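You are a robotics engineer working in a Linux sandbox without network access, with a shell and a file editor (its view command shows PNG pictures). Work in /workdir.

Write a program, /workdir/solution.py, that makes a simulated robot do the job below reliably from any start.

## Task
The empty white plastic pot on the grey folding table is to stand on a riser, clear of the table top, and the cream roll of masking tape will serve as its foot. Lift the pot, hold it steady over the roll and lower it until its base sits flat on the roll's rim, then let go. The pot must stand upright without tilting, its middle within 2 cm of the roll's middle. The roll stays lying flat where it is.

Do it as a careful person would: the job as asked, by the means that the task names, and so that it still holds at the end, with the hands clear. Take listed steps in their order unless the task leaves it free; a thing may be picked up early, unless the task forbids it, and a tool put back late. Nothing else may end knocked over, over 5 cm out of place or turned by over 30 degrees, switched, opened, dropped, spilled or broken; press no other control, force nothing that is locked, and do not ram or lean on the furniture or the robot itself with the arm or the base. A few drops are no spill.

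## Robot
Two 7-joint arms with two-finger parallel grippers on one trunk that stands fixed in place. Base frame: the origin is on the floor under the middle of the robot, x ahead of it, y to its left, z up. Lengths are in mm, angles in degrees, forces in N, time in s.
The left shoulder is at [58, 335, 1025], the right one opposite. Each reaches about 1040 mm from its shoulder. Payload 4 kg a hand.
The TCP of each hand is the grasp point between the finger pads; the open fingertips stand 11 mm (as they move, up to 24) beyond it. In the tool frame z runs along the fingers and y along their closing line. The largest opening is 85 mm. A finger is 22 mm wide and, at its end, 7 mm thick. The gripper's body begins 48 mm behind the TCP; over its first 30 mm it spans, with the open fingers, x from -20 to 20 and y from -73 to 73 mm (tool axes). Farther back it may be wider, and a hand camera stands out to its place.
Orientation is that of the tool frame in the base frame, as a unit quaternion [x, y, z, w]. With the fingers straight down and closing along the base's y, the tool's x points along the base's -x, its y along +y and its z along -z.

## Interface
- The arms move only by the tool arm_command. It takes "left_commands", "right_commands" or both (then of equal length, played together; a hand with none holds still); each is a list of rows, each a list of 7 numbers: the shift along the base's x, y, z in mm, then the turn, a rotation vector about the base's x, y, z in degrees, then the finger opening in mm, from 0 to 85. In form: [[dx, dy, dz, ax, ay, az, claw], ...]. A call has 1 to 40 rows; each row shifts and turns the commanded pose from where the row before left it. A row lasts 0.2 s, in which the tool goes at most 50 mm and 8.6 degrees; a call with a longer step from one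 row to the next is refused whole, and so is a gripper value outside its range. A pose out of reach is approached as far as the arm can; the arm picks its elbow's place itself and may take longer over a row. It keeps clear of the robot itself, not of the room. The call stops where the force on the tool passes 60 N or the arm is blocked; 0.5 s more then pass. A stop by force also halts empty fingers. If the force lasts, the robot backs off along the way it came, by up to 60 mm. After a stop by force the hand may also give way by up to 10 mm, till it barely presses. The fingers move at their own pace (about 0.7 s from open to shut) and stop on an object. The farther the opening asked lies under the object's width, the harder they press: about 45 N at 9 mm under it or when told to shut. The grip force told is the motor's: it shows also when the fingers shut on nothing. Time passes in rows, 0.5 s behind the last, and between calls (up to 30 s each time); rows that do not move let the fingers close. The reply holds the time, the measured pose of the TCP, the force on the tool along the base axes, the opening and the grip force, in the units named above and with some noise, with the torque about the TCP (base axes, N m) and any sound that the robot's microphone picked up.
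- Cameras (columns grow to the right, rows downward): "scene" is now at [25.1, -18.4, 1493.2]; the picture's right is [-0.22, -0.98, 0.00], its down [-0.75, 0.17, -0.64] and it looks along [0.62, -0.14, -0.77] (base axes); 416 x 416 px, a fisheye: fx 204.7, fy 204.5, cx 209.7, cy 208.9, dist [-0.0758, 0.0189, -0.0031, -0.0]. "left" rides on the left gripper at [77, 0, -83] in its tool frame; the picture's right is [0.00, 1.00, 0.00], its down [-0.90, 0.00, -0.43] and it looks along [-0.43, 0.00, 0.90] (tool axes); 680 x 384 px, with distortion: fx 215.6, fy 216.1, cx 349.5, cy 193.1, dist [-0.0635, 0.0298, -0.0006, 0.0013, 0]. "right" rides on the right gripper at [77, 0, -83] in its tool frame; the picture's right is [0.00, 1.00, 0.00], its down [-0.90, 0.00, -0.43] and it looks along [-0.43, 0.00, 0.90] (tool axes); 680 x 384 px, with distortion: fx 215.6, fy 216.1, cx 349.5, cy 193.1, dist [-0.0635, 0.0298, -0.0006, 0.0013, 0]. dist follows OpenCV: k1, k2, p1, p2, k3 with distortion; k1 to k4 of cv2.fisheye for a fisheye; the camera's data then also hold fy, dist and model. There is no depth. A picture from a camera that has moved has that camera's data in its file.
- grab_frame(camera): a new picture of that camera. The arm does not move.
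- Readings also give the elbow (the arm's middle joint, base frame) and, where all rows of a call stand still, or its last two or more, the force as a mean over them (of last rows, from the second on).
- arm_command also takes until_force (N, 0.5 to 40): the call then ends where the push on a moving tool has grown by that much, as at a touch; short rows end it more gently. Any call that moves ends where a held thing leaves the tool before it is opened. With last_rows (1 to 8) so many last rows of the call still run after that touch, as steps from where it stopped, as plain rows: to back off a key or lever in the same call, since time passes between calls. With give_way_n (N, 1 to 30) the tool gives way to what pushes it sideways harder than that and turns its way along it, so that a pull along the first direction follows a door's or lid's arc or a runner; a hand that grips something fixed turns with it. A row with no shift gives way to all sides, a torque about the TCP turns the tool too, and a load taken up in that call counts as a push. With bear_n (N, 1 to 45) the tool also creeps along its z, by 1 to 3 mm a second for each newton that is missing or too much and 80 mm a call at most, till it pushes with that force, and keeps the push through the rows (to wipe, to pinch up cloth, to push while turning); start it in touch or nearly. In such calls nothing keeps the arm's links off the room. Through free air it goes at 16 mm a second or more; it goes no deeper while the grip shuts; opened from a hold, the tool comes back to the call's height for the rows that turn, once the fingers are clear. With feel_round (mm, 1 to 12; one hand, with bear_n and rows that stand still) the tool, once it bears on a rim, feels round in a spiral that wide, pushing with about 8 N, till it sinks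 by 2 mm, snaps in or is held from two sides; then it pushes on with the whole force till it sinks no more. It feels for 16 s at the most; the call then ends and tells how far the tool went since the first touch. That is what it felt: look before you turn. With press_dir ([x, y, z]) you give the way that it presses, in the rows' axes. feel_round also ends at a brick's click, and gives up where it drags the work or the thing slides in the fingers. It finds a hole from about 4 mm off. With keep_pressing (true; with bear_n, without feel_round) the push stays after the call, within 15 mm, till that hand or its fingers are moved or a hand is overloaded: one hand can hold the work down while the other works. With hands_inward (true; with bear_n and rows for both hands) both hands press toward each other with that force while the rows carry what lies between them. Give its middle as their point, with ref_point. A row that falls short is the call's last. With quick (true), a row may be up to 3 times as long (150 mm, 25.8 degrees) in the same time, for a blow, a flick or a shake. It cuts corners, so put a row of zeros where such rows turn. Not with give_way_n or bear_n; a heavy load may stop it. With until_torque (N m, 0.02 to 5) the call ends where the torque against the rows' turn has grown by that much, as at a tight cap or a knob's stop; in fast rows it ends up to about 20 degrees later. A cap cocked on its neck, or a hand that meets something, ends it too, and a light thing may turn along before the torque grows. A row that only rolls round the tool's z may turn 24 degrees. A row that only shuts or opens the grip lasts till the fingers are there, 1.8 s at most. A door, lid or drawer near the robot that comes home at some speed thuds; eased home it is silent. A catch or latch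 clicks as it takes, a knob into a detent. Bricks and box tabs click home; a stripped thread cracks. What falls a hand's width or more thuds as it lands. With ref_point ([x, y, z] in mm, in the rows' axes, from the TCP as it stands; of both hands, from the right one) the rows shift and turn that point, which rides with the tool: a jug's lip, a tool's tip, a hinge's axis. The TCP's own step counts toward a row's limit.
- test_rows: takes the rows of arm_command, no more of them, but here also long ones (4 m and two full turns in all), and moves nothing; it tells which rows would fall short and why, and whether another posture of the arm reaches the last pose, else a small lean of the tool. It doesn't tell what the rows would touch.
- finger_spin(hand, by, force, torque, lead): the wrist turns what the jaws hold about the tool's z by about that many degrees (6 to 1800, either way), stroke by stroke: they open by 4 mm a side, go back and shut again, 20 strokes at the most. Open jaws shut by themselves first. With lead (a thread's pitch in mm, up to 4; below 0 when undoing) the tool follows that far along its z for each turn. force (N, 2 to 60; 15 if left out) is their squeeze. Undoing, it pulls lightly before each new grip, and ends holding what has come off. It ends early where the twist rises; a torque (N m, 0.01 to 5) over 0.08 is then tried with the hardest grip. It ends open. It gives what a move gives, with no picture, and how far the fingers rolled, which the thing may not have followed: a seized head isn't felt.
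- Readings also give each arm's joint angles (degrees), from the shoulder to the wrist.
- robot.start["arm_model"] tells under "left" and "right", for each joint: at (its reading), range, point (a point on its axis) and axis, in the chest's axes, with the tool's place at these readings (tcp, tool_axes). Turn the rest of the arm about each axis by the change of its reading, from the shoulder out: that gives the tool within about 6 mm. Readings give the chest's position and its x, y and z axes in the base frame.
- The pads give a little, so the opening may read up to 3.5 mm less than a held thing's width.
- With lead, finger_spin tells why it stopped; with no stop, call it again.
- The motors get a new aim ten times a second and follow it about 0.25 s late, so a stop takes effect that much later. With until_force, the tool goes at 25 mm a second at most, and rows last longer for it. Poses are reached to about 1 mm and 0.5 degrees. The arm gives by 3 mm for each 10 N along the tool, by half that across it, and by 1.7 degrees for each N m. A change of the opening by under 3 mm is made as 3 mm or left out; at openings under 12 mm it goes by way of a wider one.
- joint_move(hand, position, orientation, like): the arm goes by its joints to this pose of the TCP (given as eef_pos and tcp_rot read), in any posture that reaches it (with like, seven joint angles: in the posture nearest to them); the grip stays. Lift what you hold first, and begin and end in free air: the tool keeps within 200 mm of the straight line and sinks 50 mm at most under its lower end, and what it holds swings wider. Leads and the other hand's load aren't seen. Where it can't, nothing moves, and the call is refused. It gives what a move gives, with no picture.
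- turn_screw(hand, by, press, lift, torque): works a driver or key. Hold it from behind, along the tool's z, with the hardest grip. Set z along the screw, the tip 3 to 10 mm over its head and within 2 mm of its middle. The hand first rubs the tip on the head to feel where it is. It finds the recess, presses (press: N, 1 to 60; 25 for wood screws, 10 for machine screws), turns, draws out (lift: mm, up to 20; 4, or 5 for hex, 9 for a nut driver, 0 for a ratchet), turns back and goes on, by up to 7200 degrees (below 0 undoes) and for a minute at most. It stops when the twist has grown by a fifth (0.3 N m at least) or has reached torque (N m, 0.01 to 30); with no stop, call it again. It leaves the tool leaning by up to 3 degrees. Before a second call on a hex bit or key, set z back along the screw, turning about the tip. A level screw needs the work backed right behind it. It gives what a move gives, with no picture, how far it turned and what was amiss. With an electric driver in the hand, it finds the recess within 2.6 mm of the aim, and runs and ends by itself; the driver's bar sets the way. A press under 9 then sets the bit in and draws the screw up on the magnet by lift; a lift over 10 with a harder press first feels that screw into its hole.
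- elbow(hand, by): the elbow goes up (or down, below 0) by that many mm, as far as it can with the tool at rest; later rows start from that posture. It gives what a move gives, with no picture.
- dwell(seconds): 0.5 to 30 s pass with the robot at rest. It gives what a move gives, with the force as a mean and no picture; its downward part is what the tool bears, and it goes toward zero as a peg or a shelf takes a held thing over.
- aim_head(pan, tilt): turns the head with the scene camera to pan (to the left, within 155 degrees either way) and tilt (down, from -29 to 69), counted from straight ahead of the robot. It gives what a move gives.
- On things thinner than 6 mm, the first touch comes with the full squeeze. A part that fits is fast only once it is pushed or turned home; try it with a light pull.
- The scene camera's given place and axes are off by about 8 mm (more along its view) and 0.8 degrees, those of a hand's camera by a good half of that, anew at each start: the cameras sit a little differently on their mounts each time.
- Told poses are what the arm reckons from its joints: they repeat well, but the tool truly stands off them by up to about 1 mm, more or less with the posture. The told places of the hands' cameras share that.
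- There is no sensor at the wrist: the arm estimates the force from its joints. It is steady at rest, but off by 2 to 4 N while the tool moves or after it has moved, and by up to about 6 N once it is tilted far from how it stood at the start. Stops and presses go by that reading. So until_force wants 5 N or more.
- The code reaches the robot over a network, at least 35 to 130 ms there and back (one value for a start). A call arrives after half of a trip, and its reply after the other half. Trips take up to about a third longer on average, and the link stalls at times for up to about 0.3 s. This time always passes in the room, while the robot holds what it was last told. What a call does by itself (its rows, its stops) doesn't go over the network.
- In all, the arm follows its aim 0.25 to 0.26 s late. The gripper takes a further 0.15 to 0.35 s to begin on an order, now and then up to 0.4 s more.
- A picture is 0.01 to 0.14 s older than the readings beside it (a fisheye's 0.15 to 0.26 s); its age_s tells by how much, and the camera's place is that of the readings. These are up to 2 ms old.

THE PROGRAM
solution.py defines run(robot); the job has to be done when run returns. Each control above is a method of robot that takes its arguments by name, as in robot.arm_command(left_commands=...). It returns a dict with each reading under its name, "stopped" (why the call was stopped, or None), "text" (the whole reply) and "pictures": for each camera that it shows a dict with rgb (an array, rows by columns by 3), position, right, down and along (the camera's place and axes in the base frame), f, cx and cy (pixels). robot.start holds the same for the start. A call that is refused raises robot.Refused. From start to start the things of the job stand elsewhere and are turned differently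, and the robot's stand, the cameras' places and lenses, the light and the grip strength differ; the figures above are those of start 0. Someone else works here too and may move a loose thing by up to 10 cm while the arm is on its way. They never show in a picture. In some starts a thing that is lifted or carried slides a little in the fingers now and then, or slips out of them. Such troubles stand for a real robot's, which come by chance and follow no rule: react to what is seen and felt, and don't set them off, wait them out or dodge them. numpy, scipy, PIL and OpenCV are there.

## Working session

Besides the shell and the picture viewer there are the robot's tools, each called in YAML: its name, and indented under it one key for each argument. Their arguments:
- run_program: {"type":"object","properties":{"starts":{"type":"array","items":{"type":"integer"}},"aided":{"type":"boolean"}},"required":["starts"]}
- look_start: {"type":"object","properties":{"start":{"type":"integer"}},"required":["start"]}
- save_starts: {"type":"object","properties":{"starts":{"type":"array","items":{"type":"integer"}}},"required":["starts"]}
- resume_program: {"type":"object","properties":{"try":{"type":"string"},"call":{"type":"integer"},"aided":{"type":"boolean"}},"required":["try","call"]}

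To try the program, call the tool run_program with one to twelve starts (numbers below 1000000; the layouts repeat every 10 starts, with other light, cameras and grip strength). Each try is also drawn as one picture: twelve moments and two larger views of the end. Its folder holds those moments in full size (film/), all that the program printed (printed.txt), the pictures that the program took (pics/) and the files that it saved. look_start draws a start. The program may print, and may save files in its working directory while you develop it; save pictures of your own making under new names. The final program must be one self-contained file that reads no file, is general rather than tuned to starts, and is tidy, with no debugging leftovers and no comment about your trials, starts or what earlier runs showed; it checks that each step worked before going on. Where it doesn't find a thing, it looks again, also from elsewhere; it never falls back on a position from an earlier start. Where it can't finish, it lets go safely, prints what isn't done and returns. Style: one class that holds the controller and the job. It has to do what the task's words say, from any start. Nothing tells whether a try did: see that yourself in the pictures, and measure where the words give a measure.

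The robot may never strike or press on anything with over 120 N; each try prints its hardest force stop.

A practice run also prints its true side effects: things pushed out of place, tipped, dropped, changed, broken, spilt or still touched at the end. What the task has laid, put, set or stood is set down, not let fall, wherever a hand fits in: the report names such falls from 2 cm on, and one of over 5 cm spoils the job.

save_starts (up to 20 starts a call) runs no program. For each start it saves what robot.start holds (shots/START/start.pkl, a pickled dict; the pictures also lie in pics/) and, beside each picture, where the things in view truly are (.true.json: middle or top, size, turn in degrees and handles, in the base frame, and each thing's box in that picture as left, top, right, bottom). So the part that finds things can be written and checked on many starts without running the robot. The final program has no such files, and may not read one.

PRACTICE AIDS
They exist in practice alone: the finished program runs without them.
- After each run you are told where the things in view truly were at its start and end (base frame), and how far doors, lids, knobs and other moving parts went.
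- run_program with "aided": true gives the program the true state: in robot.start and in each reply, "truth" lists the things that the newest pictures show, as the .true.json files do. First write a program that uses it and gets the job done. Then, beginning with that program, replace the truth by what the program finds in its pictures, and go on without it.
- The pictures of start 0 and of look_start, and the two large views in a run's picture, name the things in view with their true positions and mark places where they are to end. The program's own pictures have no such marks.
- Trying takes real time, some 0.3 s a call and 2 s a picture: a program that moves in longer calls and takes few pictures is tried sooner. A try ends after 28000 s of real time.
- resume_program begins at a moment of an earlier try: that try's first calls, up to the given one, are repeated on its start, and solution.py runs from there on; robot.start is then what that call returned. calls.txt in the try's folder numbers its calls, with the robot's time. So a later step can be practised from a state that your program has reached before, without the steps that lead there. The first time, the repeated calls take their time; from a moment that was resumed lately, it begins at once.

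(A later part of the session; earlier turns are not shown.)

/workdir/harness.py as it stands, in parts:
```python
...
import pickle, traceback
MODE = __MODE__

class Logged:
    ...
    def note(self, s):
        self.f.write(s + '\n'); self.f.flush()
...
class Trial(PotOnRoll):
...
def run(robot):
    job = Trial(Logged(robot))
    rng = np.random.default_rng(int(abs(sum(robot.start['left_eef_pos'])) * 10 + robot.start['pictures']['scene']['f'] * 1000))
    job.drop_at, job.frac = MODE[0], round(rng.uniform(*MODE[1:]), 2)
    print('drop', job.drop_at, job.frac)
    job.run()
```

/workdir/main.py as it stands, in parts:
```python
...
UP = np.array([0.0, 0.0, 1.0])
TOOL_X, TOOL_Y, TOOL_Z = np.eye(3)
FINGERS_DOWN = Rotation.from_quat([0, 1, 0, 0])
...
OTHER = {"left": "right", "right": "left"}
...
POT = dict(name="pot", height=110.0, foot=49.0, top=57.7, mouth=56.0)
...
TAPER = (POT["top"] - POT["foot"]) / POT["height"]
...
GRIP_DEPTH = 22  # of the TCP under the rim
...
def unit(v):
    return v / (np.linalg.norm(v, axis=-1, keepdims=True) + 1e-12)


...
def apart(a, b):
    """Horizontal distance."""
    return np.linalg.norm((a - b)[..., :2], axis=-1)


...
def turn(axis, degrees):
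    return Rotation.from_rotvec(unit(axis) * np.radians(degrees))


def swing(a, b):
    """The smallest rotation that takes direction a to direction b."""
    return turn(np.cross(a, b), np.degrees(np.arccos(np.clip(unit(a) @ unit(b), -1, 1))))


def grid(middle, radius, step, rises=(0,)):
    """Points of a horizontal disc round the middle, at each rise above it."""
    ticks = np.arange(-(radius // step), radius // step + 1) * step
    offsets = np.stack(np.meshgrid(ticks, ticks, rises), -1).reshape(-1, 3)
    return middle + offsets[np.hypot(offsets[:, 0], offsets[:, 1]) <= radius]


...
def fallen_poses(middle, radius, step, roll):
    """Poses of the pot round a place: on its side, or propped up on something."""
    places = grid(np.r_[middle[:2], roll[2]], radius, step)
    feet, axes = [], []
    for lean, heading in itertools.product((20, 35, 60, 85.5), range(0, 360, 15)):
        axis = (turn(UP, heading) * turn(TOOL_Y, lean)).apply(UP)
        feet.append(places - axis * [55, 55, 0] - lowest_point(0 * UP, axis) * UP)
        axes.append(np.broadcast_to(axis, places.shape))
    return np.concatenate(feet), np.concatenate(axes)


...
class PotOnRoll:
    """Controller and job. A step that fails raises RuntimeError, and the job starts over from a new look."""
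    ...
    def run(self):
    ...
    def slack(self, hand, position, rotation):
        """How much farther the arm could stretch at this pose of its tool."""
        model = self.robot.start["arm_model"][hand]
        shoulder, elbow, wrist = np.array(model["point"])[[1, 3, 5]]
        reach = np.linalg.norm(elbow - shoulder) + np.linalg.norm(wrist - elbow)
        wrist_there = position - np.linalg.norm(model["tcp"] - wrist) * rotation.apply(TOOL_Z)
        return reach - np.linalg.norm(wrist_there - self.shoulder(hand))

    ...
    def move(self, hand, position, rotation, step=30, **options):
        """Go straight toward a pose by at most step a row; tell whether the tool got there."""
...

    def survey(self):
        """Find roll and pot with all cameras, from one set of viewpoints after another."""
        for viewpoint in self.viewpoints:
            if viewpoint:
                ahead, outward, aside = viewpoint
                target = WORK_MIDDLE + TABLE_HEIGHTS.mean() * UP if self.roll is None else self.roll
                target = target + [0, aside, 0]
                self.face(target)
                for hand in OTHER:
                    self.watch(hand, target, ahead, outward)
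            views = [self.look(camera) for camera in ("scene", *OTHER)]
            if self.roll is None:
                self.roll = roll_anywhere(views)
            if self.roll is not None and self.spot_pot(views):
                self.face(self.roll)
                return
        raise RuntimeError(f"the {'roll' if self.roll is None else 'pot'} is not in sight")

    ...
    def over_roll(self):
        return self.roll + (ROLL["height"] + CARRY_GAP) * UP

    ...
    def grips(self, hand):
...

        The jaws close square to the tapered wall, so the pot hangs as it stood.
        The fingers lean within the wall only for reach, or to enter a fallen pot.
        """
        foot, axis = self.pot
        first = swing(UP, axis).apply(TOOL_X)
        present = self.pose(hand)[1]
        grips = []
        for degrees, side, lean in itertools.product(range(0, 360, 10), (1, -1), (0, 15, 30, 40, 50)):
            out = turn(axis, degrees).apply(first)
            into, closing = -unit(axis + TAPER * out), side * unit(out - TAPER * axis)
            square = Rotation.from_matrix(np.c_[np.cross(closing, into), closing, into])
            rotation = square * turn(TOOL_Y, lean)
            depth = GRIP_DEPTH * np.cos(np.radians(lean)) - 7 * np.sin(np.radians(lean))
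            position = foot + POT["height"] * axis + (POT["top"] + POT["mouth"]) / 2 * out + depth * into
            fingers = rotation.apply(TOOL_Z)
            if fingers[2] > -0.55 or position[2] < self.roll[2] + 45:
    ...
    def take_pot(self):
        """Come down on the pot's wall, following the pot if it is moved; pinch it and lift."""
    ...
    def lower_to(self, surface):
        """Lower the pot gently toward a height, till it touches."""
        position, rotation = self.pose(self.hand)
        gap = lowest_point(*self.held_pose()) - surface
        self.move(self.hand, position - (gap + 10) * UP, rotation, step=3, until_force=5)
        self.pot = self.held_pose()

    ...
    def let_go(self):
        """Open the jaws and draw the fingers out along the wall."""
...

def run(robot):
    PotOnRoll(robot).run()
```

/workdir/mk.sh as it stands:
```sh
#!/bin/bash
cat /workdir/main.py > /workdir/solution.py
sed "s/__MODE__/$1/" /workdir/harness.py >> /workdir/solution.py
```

run_program:
  starts: [210,211,212,213,218]
  aided: true

```text
start 210: the program ran to its end; ended at 98 s after 60 calls; force stops 0; side effects: mixing pot tipped; picture: runs/009_start210/film.png
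truly, at the start (base frame, mm): mixing pot middle [693.0, 71.0, 790.0], turned 135.0 degrees; masking tape roll middle [526.0, -23.0, 759.0], turned 83.0 degrees; abrasive disc middle [449.0, -173.0, 766.0], turned 135.0 degrees; organizer latch middle [545.0, -262.0, 794.0], turned to -0.0 degrees (shut 0.0, open 70.0); abrasive disc carton middle [431.0, -198.0, 750.0], turned -135.0 degrees; wire nut middle [583.0, -357.0, 751.0], turned -177.0 degrees; corner bracket middle [640.0, -301.0, 759.0], turned 149.0 degrees; corner bracket middle [682.0, -258.0, 759.0], turned 164.0 degrees; organizer lid middle [716.0, -332.0, 799.0], turned to -0.0 degrees (shut 0.0, open 110.0)
truly, at the end (base frame, mm): mixing pot middle [681.0, 94.0, 787.0], turned 128.0 degrees; masking tape roll middle [526.0, -23.0, 759.0], turned 83.0 degrees; organizer latch middle [545.0, -262.0, 794.0], turned to -0.0 degrees (shut 0.0, open 70.0); abrasive disc middle [449.0, -173.0, 766.0], turned 135.0 degrees; abrasive disc carton middle [431.0, -198.0, 750.0], turned -135.0 degrees; organizer lid middle [716.0, -332.0, 799.0], turned to -0.0 degrees (shut 0.0, open 110.0); corner bracket middle [682.0, -258.0, 759.0], turned 164.0 degrees; screw organizer middle [716.0, -334.0, 766.0], turned -135.0 degrees; corner bracket middle [753.0, -414.0, 759.0], turned 142.0 degrees; driver bit middle [781.0, -159.0, 742.0], turned 135.0 degrees; driver bit middle [739.0, -201.0, 742.0], turned 135.0 degrees
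truly, parts that move: organizer latch turns from 0 (shut) to 70 (open) degrees: -0 at the start, -0 to -0 on the way, -0 at the end; organizer lid turns from 0 (shut) to 110 (open) degrees: -0 at the start, -0 to -0 on the way, -0 at the end
drop 2 0.65
Setback: the pot has slipped out of the fingers.
Setback: no hand can take the pot to the roll.
Setback: no hand can take the pot to the roll.
Setback: no hand can take the pot to the roll.
Setback: no hand can take the pot to the roll.
Setback: no hand can take the pot to the roll.
Setback: no hand can take the pot to the roll.
Setback: no hand can take the pot to the roll.
Not done: the pot could not be stood on the roll, or not be seen to stand there.

start 211: the program ran to its end; ended at 62 s after 45 calls; force stops 0; side effects: none; picture: runs/009_start211/film.png
truly, at the start (base frame, mm): mixing pot middle [693.0, 0.0, 790.0], turned 135.0 degrees; masking tape roll middle [583.0, -166.0, 759.0], turned 26.0 degrees; organizer latch middle [545.0, -333.0, 794.0], turned to -0.0 degrees (shut 0.0, open 70.0); abrasive disc middle [449.0, -244.0, 766.0], turned 135.0 degrees; abrasive disc carton middle [431.0, -269.0, 750.0], turned -135.0 degrees; wire nut middle [583.0, -428.0, 751.0], turned -177.0 degrees; corner bracket middle [640.0, -371.0, 759.0], turned 149.0 degrees; organizer lid middle [716.0, -403.0, 799.0], turned to -0.0 degrees (shut 0.0, open 110.0); corner bracket middle [682.0, -329.0, 759.0], turned 164.0 degrees; screw organizer middle [716.0, -404.0, 766.0], turned -135.0 degrees
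truly, at the end (base frame, mm): mixing pot middle [584.0, -166.0, 838.0], turned 165.0 degrees; masking tape roll middle [583.0, -166.0, 759.0], turned 26.0 degrees; organizer latch middle [545.0, -333.0, 794.0], turned to -0.0 degrees (shut 0.0, open 70.0); abrasive disc middle [449.0, -244.0, 766.0], turned 135.0 degrees; abrasive disc carton middle [431.0, -269.0, 750.0], turned -135.0 degrees; corner bracket middle [640.0, -371.0, 759.0], turned 149.0 degrees; organizer lid middle [716.0, -403.0, 799.0], turned to -0.0 degrees (shut 0.0, open 110.0); corner bracket middle [682.0, -329.0, 759.0], turned 164.0 degrees; screw organizer middle [716.0, -404.0, 766.0], turned -135.0 degrees; corner bracket middle [753.0, -484.0, 759.0], turned 142.0 degrees
truly, parts that move: organizer latch turns from 0 (shut) to 70 (open) degrees: -0 at the start, -0 to -0 on the way, -0 at the end; organizer lid turns from 0 (shut) to 110 (open) degrees: -0 at the start, -0 to -0 on the way, -0 at the end
drop 2 0.66
Setback: the pot has slipped out of the fingers.
Done: the pot stands on the roll, 1.1 mm off its middle.

start 212: the program ran to its end; ended at 103 s after 68 calls; force stops 0; side effects: none; picture: runs/009_start212/film.png
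truly, at the start (base frame, mm): mixing pot middle [658.0, 106.0, 790.0], turned 135.0 degrees; masking tape roll middle [549.0, -25.0, 759.0], turned 114.0 degrees; organizer latch middle [510.0, -227.0, 794.0], turned to -0.0 degrees (shut 0.0, open 70.0); abrasive disc middle [414.0, -138.0, 766.0], turned 135.0 degrees; abrasive disc carton middle [396.0, -163.0, 750.0], turned -135.0 degrees; corner bracket middle [605.0, -265.0, 759.0], turned 149.0 degrees; organizer lid middle [681.0, -297.0, 799.0], turned to -0.0 degrees (shut 0.0, open 110.0); wire nut middle [548.0, -322.0, 751.0], turned -177.0 degrees; corner bracket middle [647.0, -223.0, 759.0], turned 164.0 degrees; screw organizer middle [680.0, -298.0, 766.0], turned -135.0 degrees; driver bit middle [746.0, -123.0, 742.0], turned 135.0 degrees; wire nut middle [661.0, -435.0, 751.0], turned 140.0 degrees; corner bracket middle [760.0, -336.0, 759.0], turned -166.0 degrees; wire nut middle [619.0, -477.0, 751.0], turned -179.0 degrees; driver bit middle [859.0, -237.0, 742.0], turned 135.0 degrees
truly, at the end (base frame, mm): mixing pot middle [549.0, -25.0, 838.0], turned 152.0 degrees; masking tape roll middle [549.0, -25.0, 759.0], turned 114.0 degrees; organizer latch middle [510.0, -227.0, 794.0], turned to -0.0 degrees (shut 0.0, open 70.0); wire nut middle [506.0, -364.0, 751.0], turned 168.0 degrees; wire nut middle [548.0, -322.0, 751.0], turned -177.0 degrees; organizer lid middle [681.0, -297.0, 799.0], turned to -0.0 degrees (shut 0.0, open 110.0); corner bracket middle [605.0, -265.0, 759.0], turned 149.0 degrees; wire nut middle [619.0, -477.0, 751.0], turned -179.0 degrees; abrasive disc middle [414.0, -138.0, 766.0], turned 135.0 degrees; abrasive disc carton middle [396.0,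 -163.0, 750.0], turned -135.0 degrees; screw organizer middle [680.0, -298.0, 766.0], turned -135.0 degrees; corner bracket middle [647.0, -223.0, 759.0], turned 164.0 degrees; corner bracket middle [718.0, -378.0, 759.0], turned 142.0 degrees; corner bracket middle [760.0, -336.0, 759.0], turned -166.0 degrees; driver bit middle [703.0, -166.0, 742.0], turned 135.0 degrees
truly, parts that move: organizer latch turns from 0 (shut) to 70 (open) degrees: -0 at the start, -0 to -0 on the way, -0 at the end; organizer lid turns from 0 (shut) to 110 (open) degrees: -0 at the start, -0 to -0 on the way, -0 at the end
drop 2 0.57
Setback: the pot has slipped out of the fingers.
Setback: the hand was stopped while it carried the pot.
Done: the pot stands on the roll, 0.3 mm off its middle.

start 213: the program ran to its end; ended at 104 s after 65 calls; force stops 0; side effects: none; picture: runs/009_start213/film.png
truly, at the start (base frame, mm): mixing pot middle [693.0, 71.0, 790.0], turned 135.0 degrees; masking tape roll middle [585.0, -47.0, 759.0], turned -41.0 degrees; abrasive disc middle [449.0, -173.0, 766.0], turned 135.0 degrees; organizer latch middle [545.0, -262.0, 794.0], turned to -0.0 degrees (shut 0.0, open 70.0); abrasive disc carton middle [431.0, -198.0, 750.0], turned -135.0 degrees; wire nut middle [583.0, -357.0, 751.0], turned -177.0 degrees; corner bracket middle [640.0, -301.0, 759.0], turned 149.0 degrees; corner bracket middle [682.0, -258.0, 759.0], turned 164.0 degrees; organizer lid middle [716.0, -332.0, 799.0], turned to -0.0 degrees (shut 0.0, open 110.0)
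truly, at the end (base frame, mm): mixing pot middle [587.0, -43.0, 838.0], turned -147.0 degrees; masking tape roll middle [585.0, -47.0, 759.0], turned -41.0 degrees; organizer latch middle [545.0, -262.0, 794.0], turned to -0.0 degrees (shut 0.0, open 70.0); abrasive disc middle [449.0, -173.0, 766.0], turned 135.0 degrees; organizer lid middle [716.0, -332.0, 799.0], turned to -0.0 degrees (shut 0.0, open 110.0); abrasive disc carton middle [431.0, -198.0, 750.0], turned -135.0 degrees; corner bracket middle [640.0, -301.0, 759.0], turned 149.0 degrees; wire nut middle [654.0, -513.0, 751.0], turned -179.0 degrees; corner bracket middle [682.0, -258.0, 759.0], turned 164.0 degrees; screw organizer middle [716.0, -334.0, 766.0], turned -135.0 degrees; corner bracket middle [753.0, -414.0, 759.0], turned 142.0 degrees; corner bracket middle [795.0, -371.0, 759.0], turned -166.0 degrees
truly, parts that move: organizer latch turns from 0 (shut) to 70 (open) degrees: -0 at the start, -0 to -0 on the way, -0 at the end; organizer lid turns from 0 (shut) to 110 (open) degrees: -0 at the start, -0 to -0 on the way, -0 at the end
drop 2 0.65
Setback: the pot has slipped out of the fingers.
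Setback: this slanted grip hides the roll, so the pot has to be taken anew.
Done: the pot stands on the roll, 3.5 mm off its middle.

start 218: the program ran to its end; ended at 107 s after 71 calls; force stops 0; side effects: none; picture: runs/009_start218/film.png
truly, at the start (base frame, mm): mixing pot middle [728.0, 106.0, 790.0], turned 135.0 degrees; masking tape roll middle [598.0, -8.0, 759.0], turned -61.0 degrees; abrasive disc middle [484.0, -138.0, 766.0], turned 135.0 degrees; abrasive disc carton middle [467.0, -163.0, 750.0], turned -135.0 degrees; organizer latch middle [580.0, -227.0, 794.0], turned to -0.0 degrees (shut 0.0, open 70.0); wire nut middle [619.0, -322.0, 751.0], turned -177.0 degrees; corner bracket middle [675.0, -265.0, 759.0], turned 149.0 degrees
truly, at the end (base frame, mm): mixing pot middle [598.0, -7.0, 838.0], turned 171.0 degrees; masking tape roll middle [597.0, -8.0, 759.0], turned -61.0 degrees; organizer latch middle [580.0, -227.0, 794.0], turned to -0.0 degrees (shut 0.0, open 70.0); abrasive disc carton middle [467.0, -163.0, 750.0], turned -135.0 degrees; abrasive disc middle [484.0, -138.0, 766.0], turned 135.0 degrees; organizer lid middle [751.0, -297.0, 799.0], turned to -0.0 degrees (shut 0.0, open 110.0); wire nut middle [689.0, -477.0, 751.0], turned -179.0 degrees; screw organizer middle [751.0, -298.0, 766.0], turned -135.0 degrees; corner bracket middle [788.0, -378.0, 759.0], turned 142.0 degrees
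truly, parts that move: organizer latch turns from 0 (shut) to 70 (open) degrees: -0 at the start, -0 to -0 on the way, -0 at the end; organizer lid turns from 0 (shut) to 110 (open) degrees: -0 at the start, -0 to -0 on the way, -0 at the end
drop 2 0.47
Setback: the pot has slipped out of the fingers.
Setback: this slanted grip hides the roll, so the pot has to be taken anew.
Done: the pot stands on the roll, 1.8 mm off its middle.
```

```bash
cd /workdir && grep -A400 DROPPED runs/009_start210/log.txt | cut -c1-200 | sed -n '1,22p'; echo ......; grep -A400 DROPPED runs/009_start212/log.txt | grep -v "grab_frame survey" | cut -c1-170 | sed -n '5,36p'
```

```text
DROPPED at 0.65
32.0 arm_command carry/carry l n=1 pos=[576.0, 40.0, 950.0] w=0.0 F=[-2.0, 2.5, -1.1] stop=None
33.4 arm_command let_go/set_jaws l n=1 pos=[576.0, 40.0, 950.0] w=44.0 F=[-2.0, 2.5, -1.0] stop=None
35.6 arm_command free_hand/let_go l n=8 pos=[570.0, 44.0, 1060.0] w=44.0 F=[-0.9, 2.4, 0.2] stop=None
 grab_frame survey/survey scene  pot=[681.0, 94.0, 787.0] t88 roll=[526.0, -23.0, 759.0] t0
 grab_frame survey/survey left  pot=[681.0, 94.0, 787.0] t88 roll=[526.0, -23.0, 759.0] t0
 grab_frame survey/survey right  pot=[681.0, 94.0, 787.0] t88 roll=[526.0, -23.0, 759.0] t0
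44.8 aim_head survey/face
  survey: roll [532. -25. 739.] pot [636.  57. 789.] [0.79 0.61 0.07]
 grab_frame survey/survey scene  pot=[681.0, 94.0, 787.0] t88 roll=[526.0, -23.0, 759.0] t0
 grab_frame survey/survey left  pot=[681.0, 94.0, 787.0] t88 roll=[526.0, -23.0, 759.0] t0
 grab_frame survey/survey right  pot=[681.0, 94.0, 787.0] t88 roll=[526.0, -23.0, 759.0] t0
53.9 aim_head survey/face
  survey: roll [532. -25. 739.] pot [636.  57. 789.] [0.79 0.61 0.07]
 grab_frame survey/survey scene  pot=[681.0, 94.0, 787.0] t88 roll=[526.0, -23.0, 759.0] t0
 grab_frame survey/survey left  pot=[681.0, 94.0, 787.0] t88 roll=[526.0, -23.0, 759.0] t0
 grab_frame survey/survey right  pot=[681.0, 94.0, 787.0] t88 roll=[526.0, -23.0, 759.0] t0
62.7 aim_head survey/face
  survey: roll [532. -25. 739.] pot [636.  57. 789.] [0.79 0.61 0.08]
 grab_frame survey/survey scene  pot=[681.0, 94.0, 787.0] t88 roll=[526.0, -23.0, 759.0] t0
 grab_frame survey/survey left  pot=[681.0, 94.0, 787.0] t88 roll=[526.0, -23.0, 759.0] t0
 grab_frame survey/survey right  pot=[681.0, 94.0, 787.0] t88 roll=[526.0, -23.0, 759.0] t0
......
35.3 aim_head survey/face
  survey: roll [546. -21. 736.] pot [608.  88. 786.] [0.47 0.88 0.1 ]
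 test_rows choose_grip/reaches left hand would fall short: row 1, 2, 3, 4, 5 (row 1: joint 7 at its end (1 is at the shoulder); short by 149.0 mm and 66.0 degrees; anothe
 test_rows choose_grip/reaches every row is in reach
39.8 arm_command take_pot/choose_grip l n=19 pos=[594.0, 99.0, 1057.0] w=43.9 F=[-2.4, 0.6, -2.0] stop=None
43.3 arm_command take_pot l n=15 pos=[632.0, 284.0, 845.0] w=43.9 F=[0.2, 1.4, -3.7] stop=None
 grab_frame see_resting_pot/see_resting_pot left  pot=[641.0, 132.0, 787.0] t88 roll=[549.0, -25.0, 759.0] t0
  rest: shift 17.311233409957303 pot [617.  89. 781.] [0.51 0.86 0.03] table 727
44.6 arm_command take_pot l n=2 pos=[636.0, 250.0, 804.0] w=43.9 F=[0.3, 4.0, -1.3] stop=None
 grab_frame see_resting_pot/see_resting_pot left  pot=[641.0, 132.0, 787.0] t88 roll=[549.0, -25.0, 759.0] t0
  rest: shift 2.060617198619372 pot [620.  86. 780.] [0.47 0.88 0.05] table 727
48.2 arm_command take_pot l n=14 pos=[616.0, 195.0, 773.0] w=43.9 F=[1.2, 3.1, -2.4] stop=None
49.6 arm_command take_pot/set_jaws l n=1 pos=[617.0, 195.0, 778.0] w=10.4 F=[-0.4, 0.9, 2.1] stop=None
51.9 arm_command carry/carry l n=9 pos=[616.0, 196.0, 910.0] w=9.7 F=[-0.5, 3.5, -4.7] stop=None
56.9 arm_command carry/carry l n=22 pos=[616.0, 196.0, 910.0] w=9.7 F=[-1.4, -1.2, -1.1] stop=None
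 test_rows carry_to/reaches every row is in reach
58.3 arm_command carry/carry l n=4 pos=[615.0, 143.0, 900.0] w=9.7 F=[-0.7, 0.4, -2.1] stop=None
64.1 arm_command free_hand/lower_to l n=30 pos=[615.0, 143.0, 834.0] w=9.7 F=[-1.9, -1.8, -2.2] stop=stopped in row 26 (left hand): the force on the tool changed by as mu
65.4 arm_command let_go/set_jaws l n=1 pos=[615.0, 143.0, 834.0] w=44.3 F=[-1.7, -1.7, -2.7] stop=None
67.6 arm_command free_hand/let_go l n=8 pos=[575.0, 106.0, 929.0] w=44.3 F=[-1.1, -0.5, -1.5] stop=None
76.0 aim_head survey/face
  survey: roll [546. -21. 727.] pot [660. 119. 728.] [-0.  0.  1.]
 test_rows choose_grip/reaches every row is in reach
78.0 arm_command take_pot l n=5 pos=[618.0, 168.0, 926.0] w=44.3 F=[0.2, 0.6, -0.4] stop=None
 grab_frame see_resting_pot/see_resting_pot left  pot=[657.0, 111.0, 790.0] t0 roll=[549.0, -25.0, 759.0] t0
  rest: shift 11.154085281400393 pot [661. 116. 738.] [0. 0. 1.] table 738
79.2 arm_command take_pot l n=2 pos=[623.0, 162.0, 888.0] w=44.3 F=[-1.0, 0.8, -0.1] stop=None
 grab_frame see_resting_pot/see_resting_pot left  pot=[657.0, 111.0, 790.0] t0 roll=[549.0, -25.0, 759.0] t0
  rest: shift 3.177225343415117 pot [662. 116. 737.] [0. 0. 1.] table 737
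82.7 arm_command take_pot l n=13 pos=[626.0, 159.0, 825.0] w=44.3 F=[-0.7, -1.1, -1.1] stop=None
84.2 arm_command take_pot/set_jaws l n=1 pos=[626.0, 158.0, 825.0] w=2.9 F=[-0.8, -0.1, -0.4] stop=None
85.8 arm_command carry/carry l n=5 pos=[626.0, 158.0, 903.0] w=2.9 F=[-0.8, -0.9, -1.8] stop=None
```

```bash
cd /workdir && cat > t10.py <<'EOF'
import pickle
from main import *
class R: pass
r=R(); r.start=pickle.load(open('shots/0/start.pkl','rb'))
j=PotOnRoll(r); j.roll=np.array([532.,-25,739])
m=r.start['arm_model']['left']; P=np.array(m['point']); print(np.linalg.norm(P[3]-P[1])+np.linalg.norm(P[5]-P[3]),np.linalg.norm(m['tcp']-P[5]))
for head in (0,20,38,60):
  axis=unit(np.array([np.cos(np.radians(head)),np.sin(np.radians(head)),.07])); foot=np.array([636,57,789.])
  for lean in (50,60,70):
    best=[]
    first = swing(UP, axis).apply(TOOL_X)
    for degrees,side in itertools.product(range(0,360,10),(1,-1)):
        out = turn(axis, degrees).apply(first)
        into, closing = -unit(axis + TAPER * out), side * unit(out - TAPER * axis)
        rotation = Rotation.from_matrix(np.c_[np.cross(closing, into), closing, into]) * turn(TOOL_Y, lean)
        depth = GRIP_DEPTH * np.cos(np.radians(lean)) - 7 * np.sin(np.radians(lean))
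        position = foot + POT["height"] * axis + (POT["top"] + POT["mouth"]) / 2 * out + depth * into
        f=rotation.apply(TOOL_Z)
        if f[2]>-0.55 or position[2]<784: continue
        best.append([round(j.slack('left',position-d*f,rotation)) for d in (0,62,110)]+[degrees,round(depth)])
    print(head,lean,max(best))
EOF
python3 t10.py
```

```text
735.2560460063114 309.5001453957655
0 50 [-139, -171, -198, 220, 9]
0 60 [-94, -119, -140, 220, 5]
0 70 [-46, -62, -78, 220, 1]
20 50 [-65, -87, -107, 240, 9]
20 60 [-17, -30, -44, 240, 5]
20 70 [32, 29, 23, 240, 1]
38 50 [12, 1, -11, 260, 9]
38 60 [60, 59, 54, 260, 5]
38 70 [108, 116, 119, 260, 1]
60 50 [131, 137, 137, 280, 9]
60 60 [175, 191, 198, 280, 5]
60 70 [215, 240, 255, 280, 1]
```

```bash
cd /workdir && sed -i 's/(1, -1), (0, 15, 30, 40, 50))/(1, -1), (0, 15, 30, 40, 50, 60))/' main.py && ./mk.sh "(99, 0.42, 0.68)" && grep -n "" runs/009_start210/calls.txt | sed -n '28,38p'
```

```text
28:28 29.8 s arm_command
29:29 31.2 s arm_command
30:30 32.0 s arm_command
31:31 33.4 s arm_command
32:32 35.6 s arm_command
33:33 35.7 s grab_frame
34:34 35.8 s grab_frame
35:35 35.9 s grab_frame
36:36 44.8 s aim_head
37:37 44.9 s grab_frame
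38:38 45.0 s grab_frame
```

```bash
cd /workdir && python3 - <<'EOF'
import pickle
s=pickle.load(open('shots/0/start.pkl','rb'))
h=open('harness.py').read().replace('__MODE__','(99,0,1)')
h=h[:h.index('def run(robot):')]+f'''def run(robot):
    r = Logged(robot); r.start = dict(robot.start)
    r.note(str(list(r.start)))
    r.start.setdefault('arm_model', {s['arm_model']!r})
    r.start['pictures'] = dict(scene=dict(position=np.array([25.1, -18.4, 1493.2])))
    job = Trial(r); job.drop_at = 99
    job.roll = np.array([532., -25, 739]); job.pot = np.array([590., 10, 800]), UP; job.first_place = np.array([693., 71, 739])
    job.tried = [np.array([0, 0, 1.])]; job.hand = 'left'; job.opening['left'] = 44
    job.run()
'''
open('solution.py','w').write(open('main.py').read()+h)
EOF
python3 -c "import solution"
```

```text
(no output)
```

resume_program:
  try: "runs/009_start210"
  call: 32
  aided: true

```text
start 210: the program ran to its end; ended at 152 s after 58 calls; force stops 0; side effects: none; picture: runs/010_start210/film.png
truly, at the start (base frame, mm): mixing pot middle [693.0, 71.0, 790.0], turned 135.0 degrees; masking tape roll middle [526.0, -23.0, 759.0], turned 83.0 degrees; abrasive disc middle [449.0, -173.0, 766.0], turned 135.0 degrees; organizer latch middle [545.0, -262.0, 794.0], turned to -0.0 degrees (shut 0.0, open 70.0); abrasive disc carton middle [431.0, -198.0, 750.0], turned -135.0 degrees; wire nut middle [583.0, -357.0, 751.0], turned -177.0 degrees; corner bracket middle [640.0, -301.0, 759.0], turned 149.0 degrees; corner bracket middle [682.0, -258.0, 759.0], turned 164.0 degrees; organizer lid middle [716.0, -332.0, 799.0], turned to -0.0 degrees (shut 0.0, open 110.0)
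truly, at the end (base frame, mm): mixing pot middle [527.0, -23.0, 838.0], turned 152.0 degrees; masking tape roll middle [526.0, -23.0, 759.0], turned 83.0 degrees; organizer latch middle [545.0, -262.0, 794.0], turned to -0.0 degrees (shut 0.0, open 70.0); abrasive disc middle [449.0, -173.0, 766.0], turned 135.0 degrees; abrasive disc carton middle [431.0, -198.0, 750.0], turned -135.0 degrees; organizer lid middle [716.0, -332.0, 799.0], turned to -0.0 degrees (shut 0.0, open 110.0); corner bracket middle [682.0, -258.0, 759.0], turned 164.0 degrees; screw organizer middle [716.0, -334.0, 766.0], turned -135.0 degrees; corner bracket middle [753.0, -414.0, 759.0], turned 142.0 degrees
truly, parts that move: organizer latch turns from 0 (shut) to 70 (open) degrees: -0 at the start, -0 to -0 on the way, -0 at the end; organizer lid turns from 0 (shut) to 110 (open) degrees: -0 at the start, -0 to -0 on the way, -0 at the end
Setback: this slanted grip hides the roll, so the pot has to be taken anew.
Setback: the pot is not where it was seen.
Done: the pot stands on the roll, 0.8 mm off its middle.
```

```bash
cd /workdir && cat runs/010_start210/log.txt | grep -v -E "survey (scene|right)|aim_head" | cut -c1-160 | sed -n '2,52p'
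```

```text
 grab_frame survey/survey left  pot=[681.0, 94.0, 787.0] t88 roll=[526.0, -23.0, 759.0] t0
  survey: roll [532. -25. 739.] pot [637.  57. 789.] [0.79 0.61 0.07]
 test_rows choose_grip/reaches every row is in reach
50.0 arm_command take_pot l n=20 pos=[738.0, 174.0, 909.0] w=44.0 F=[0.3, -1.1, -1.4] stop=None
 grab_frame see_resting_pot/see_resting_pot left  pot=[681.0, 94.0, 787.0] t88 roll=[526.0, -23.0, 759.0] t0
  rest: shift 11.445979030888576 pot [641.  67. 790.] [0.8  0.6  0.01] table 733
51.5 arm_command take_pot l n=2 pos=[749.0, 149.0, 872.0] w=44.0 F=[-1.4, 2.1, -4.0] stop=None
 grab_frame see_resting_pot/see_resting_pot left  pot=[681.0, 94.0, 787.0] t88 roll=[526.0, -23.0, 759.0] t0
  rest: shift 1.3857381915799436 pot [641.  65. 789.] [0.79 0.61 0.01] table 732
55.0 arm_command take_pot l n=13 pos=[747.0, 97.0, 831.0] w=44.0 F=[1.6, 1.0, -1.1] stop=None
56.7 arm_command take_pot/set_jaws l n=1 pos=[747.0, 98.0, 831.0] w=3.2 F=[-0.2, 1.7, -1.0] stop=None
58.7 arm_command carry/carry l n=7 pos=[747.0, 97.0, 930.0] w=3.2 F=[1.0, 1.4, -1.9] stop=None
63.9 arm_command carry/carry l n=23 pos=[747.0, 98.0, 931.0] w=3.2 F=[-0.1, 3.2, -0.2] stop=None
 test_rows carry_to/reaches every row is in reach
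66.1 arm_command carry/carry l n=7 pos=[684.0, 15.0, 914.0] w=3.2 F=[-1.5, 4.4, -1.1] stop=None
71.9 arm_command free_hand/lower_to l n=30 pos=[685.0, 14.0, 847.0] w=3.2 F=[-1.6, 3.7, 1.6] stop=stopped in row 26 (left hand): the force on the tool changed b
73.5 arm_command let_go/set_jaws l n=1 pos=[684.0, 15.0, 847.0] w=44.0 F=[-1.5, 3.8, 0.9] stop=None
75.7 arm_command free_hand/let_go l n=8 pos=[589.0, 27.0, 902.0] w=44.0 F=[-0.7, 2.8, -1.3] stop=None
 grab_frame survey/survey left  pot=[697.0, 67.0, 790.0] t0 roll=[526.0, -23.0, 759.0] t0
  survey: roll [532. -25. 732.] pot [538. -38. 775.] [ 0.41 -0.75  0.51]
91.3 arm_command choose_grip/watch l n=21 pos=[465.0, 354.0, 1055.0] w=85.1 F=[-0.6, 0.1, -2.8] stop=None
 test_rows choose_grip/reaches right hand would fall short: row 1, 2, 3 (row 1: joint 6, 7 at its end (1 is at the shoulder); short by 36.0 mm and 7.0 degrees; 
 test_rows choose_grip/reaches every row is in reach
96.8 arm_command take_pot/choose_grip r n=24 pos=[469.0, -359.0, 1050.0] w=85.1 F=[-2.1, -0.2, -2.5] stop=None
101.4 arm_command take_pot r n=20 pos=[578.0, -179.0, 922.0] w=44.0 F=[-2.6, -1.2, -1.6] stop=None
 grab_frame see_resting_pot/see_resting_pot right  pot=[697.0, 67.0, 790.0] t0 roll=[526.0, -23.0, 759.0] t0
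  rest: shift None pot [538. -38. 775.] [ 0.41 -0.75  0.51] table 732
102.6 arm_command let_go/set_jaws r n=1 pos=[578.0, -180.0, 922.0] w=44.0 F=[-2.4, -1.2, -1.6] stop=None
104.8 arm_command free_hand/let_go r n=8 pos=[616.0, -261.0, 985.0] w=44.0 F=[-0.3, -1.2, -3.4] stop=None
106.7 arm_command survey/watch l n=1 pos=[466.0, 354.0, 1054.0] w=85.1 F=[-1.7, 3.0, -3.1] stop=None
108.7 arm_command survey/watch r n=7 pos=[470.0, -359.0, 1051.0] w=85.1 F=[-0.4, -1.2, -2.1] stop=None
 grab_frame survey/survey left  pot=[697.0, 67.0, 790.0] t0 roll=[526.0, -23.0, 759.0] t0
  survey: roll [532. -25. 732.] pot [699.  64. 735.] [ 0. -0.  1.]
 test_rows choose_grip/reaches right hand would fall short: row 1, 2, 3, 4, 5 (row 1: joint 7 at its end (1 is at the shoulder); short by 162.0 mm and 27.0 degr
 test_rows choose_grip/reaches every row is in reach
123.2 arm_command take_pot/choose_grip r n=18 pos=[470.0, -359.0, 1051.0] w=85.1 F=[-2.7, -1.1, -3.6] stop=None
128.8 arm_command take_pot r n=24 pos=[650.0, 22.0, 933.0] w=44.0 F=[-3.6, 0.5, -2.6] stop=None
 grab_frame see_resting_pot/see_resting_pot right  pot=[697.0, 67.0, 790.0] t0 roll=[526.0, -23.0, 759.0] t0
  rest: shift 10.68375346948569 pot [686.  63. 740.] [0. 0. 1.] table 740
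130.1 arm_command take_pot r n=2 pos=[640.0, 24.0, 889.0] w=44.0 F=[-1.1, 2.0, -2.1] stop=None
 grab_frame see_resting_pot/see_resting_pot right  pot=[697.0, 67.0, 790.0] t0 roll=[526.0, -23.0, 759.0] t0
  rest: shift 3.7437474161682807 pot [686.  63. 739.] [0. 0. 1.] table 739
133.7 arm_command take_pot r n=13 pos=[643.0, 27.0, 827.0] w=44.0 F=[-2.1, 1.0, 0.5] stop=None
135.1 arm_command take_pot/set_jaws r n=1 pos=[643.0, 27.0, 827.0] w=2.9 F=[-2.4, 0.8, 0.6] stop=None
136.7 arm_command carry/carry r n=5 pos=[643.0, 27.0, 905.0] w=2.9 F=[0.4, 0.0, -3.3] stop=None
 grab_frame see_held_pot/see_held_pot right  pot=[683.0, 60.0, 869.0] t1 roll=[526.0, -23.0, 759.0] t0
  held: pot [674.  56. 818.] tilt 0.9 roll [532. -25. 739.]
 test_rows carry_to/reaches every row is in reach
140.2 arm_command carry/carry r n=12 pos=[485.0, -56.0, 904.0] w=2.9 F=[-0.1, 0.5, -1.5] stop=None
 grab_frame see_held_pot/see_held_pot right  pot=[526.0, -23.0, 867.0] t1 roll=[526.0, -23.0, 759.0] t0
  held: pot [517. -27. 815.] tilt 0.2 roll [517. -27. 739.]
```

View /workdir/runs/010_start210/film.png

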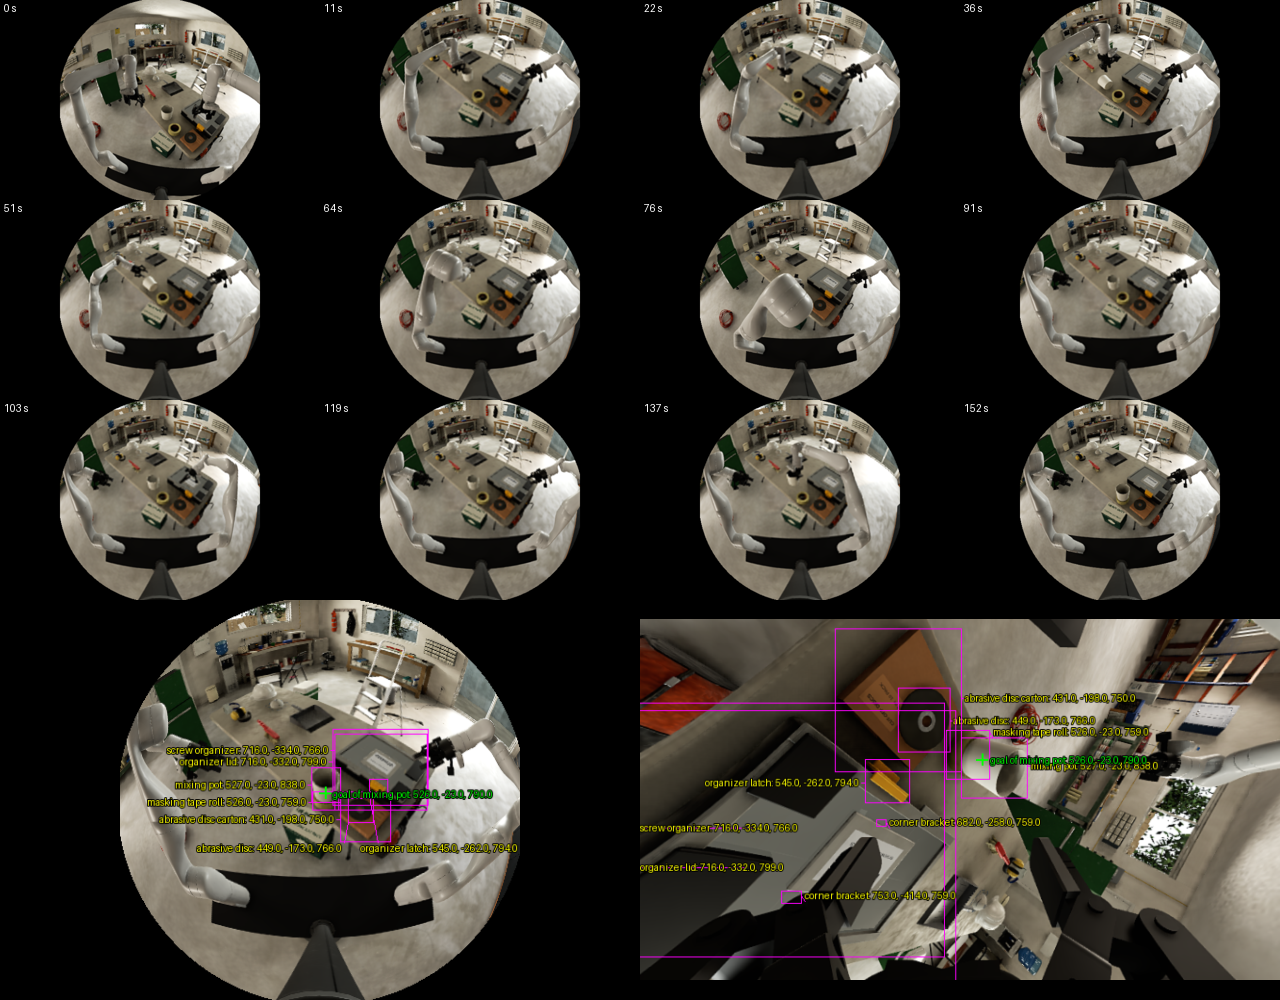

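```bash
cd /workdir && python3 - <<'EOF'
s=open('main.py').read()
def rep(a,b):
    global s
    assert s.count(a)==1,(s.count(a),a)
    s=s.replace(a,b)
rep('''    places = grid(np.r_[middle[:2], roll[2]], radius, step)
    feet, axes = [], []
''','''    places = grid(np.r_[middle[:2], roll[2]], radius, step)
    places = places[apart(places, roll) > 90]
    feet, axes = [], []
''')
rep('''axis * [55, 55, 0] - lowest''','''POT["height"] / 2 * axis * [1, 1, 0] - lowest''')
open('main.py','w').write(s)
s=open('harness.py').read()
rep('''    def survey(self):''','''    fooled = True
    def carry_to(self, foot):
        if not self.fooled:
            self.fooled = True
            latch = [np.array(t['centre']) for t in self.robot.start['truth'] if t['name'] == 'organizer latch'][0]
            while True:
                d = turn(UP, self.rng.uniform(0, 360)).apply(TOOL_X) * self.rng.uniform(40, 100)
                if apart(self.roll + d, latch) > 135: break
            print('roll seems off by', d.round())
            self.roll += d; foot = self.over_roll()
        super().carry_to(foot)
    def survey(self):''')
s=s[:s.index('    job.drop_at, job.frac')]+'''    job.rng = rng; job.drop_at = 99
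    if MODE[0] == 'roll':
        job.fooled = False
    elif MODE[0] == 'far':
        job.survey(); job.take_pot()
        goal = job.first_place + turn(UP, rng.uniform(*MODE[1:])).apply(TOOL_X) * 100
        job.carry_to(np.r_[goal[:2], job.over_roll()[2]]); job.lower_to(job.roll[2]); job.let_go()
        print('pot put at', goal.round())
        for h in OTHER:
            job.opening[h] = 85.0
            job.move(h, np.array(robot.start[h + '_eef_pos']), FINGERS_DOWN)
        old = job; job = Trial(old.robot); job.readings = old.readings; job.drop_at = 99
    else:
        job.drop_at, job.frac = MODE[0], round(rng.uniform(*MODE[1:]), 2)
        print('drop', job.drop_at, job.frac)
    job.run()
'''
open('harness.py','w').write(s)
EOF
./mk.sh "('roll',)" && python3 -c "import solution"
```

```text
(no output)
```

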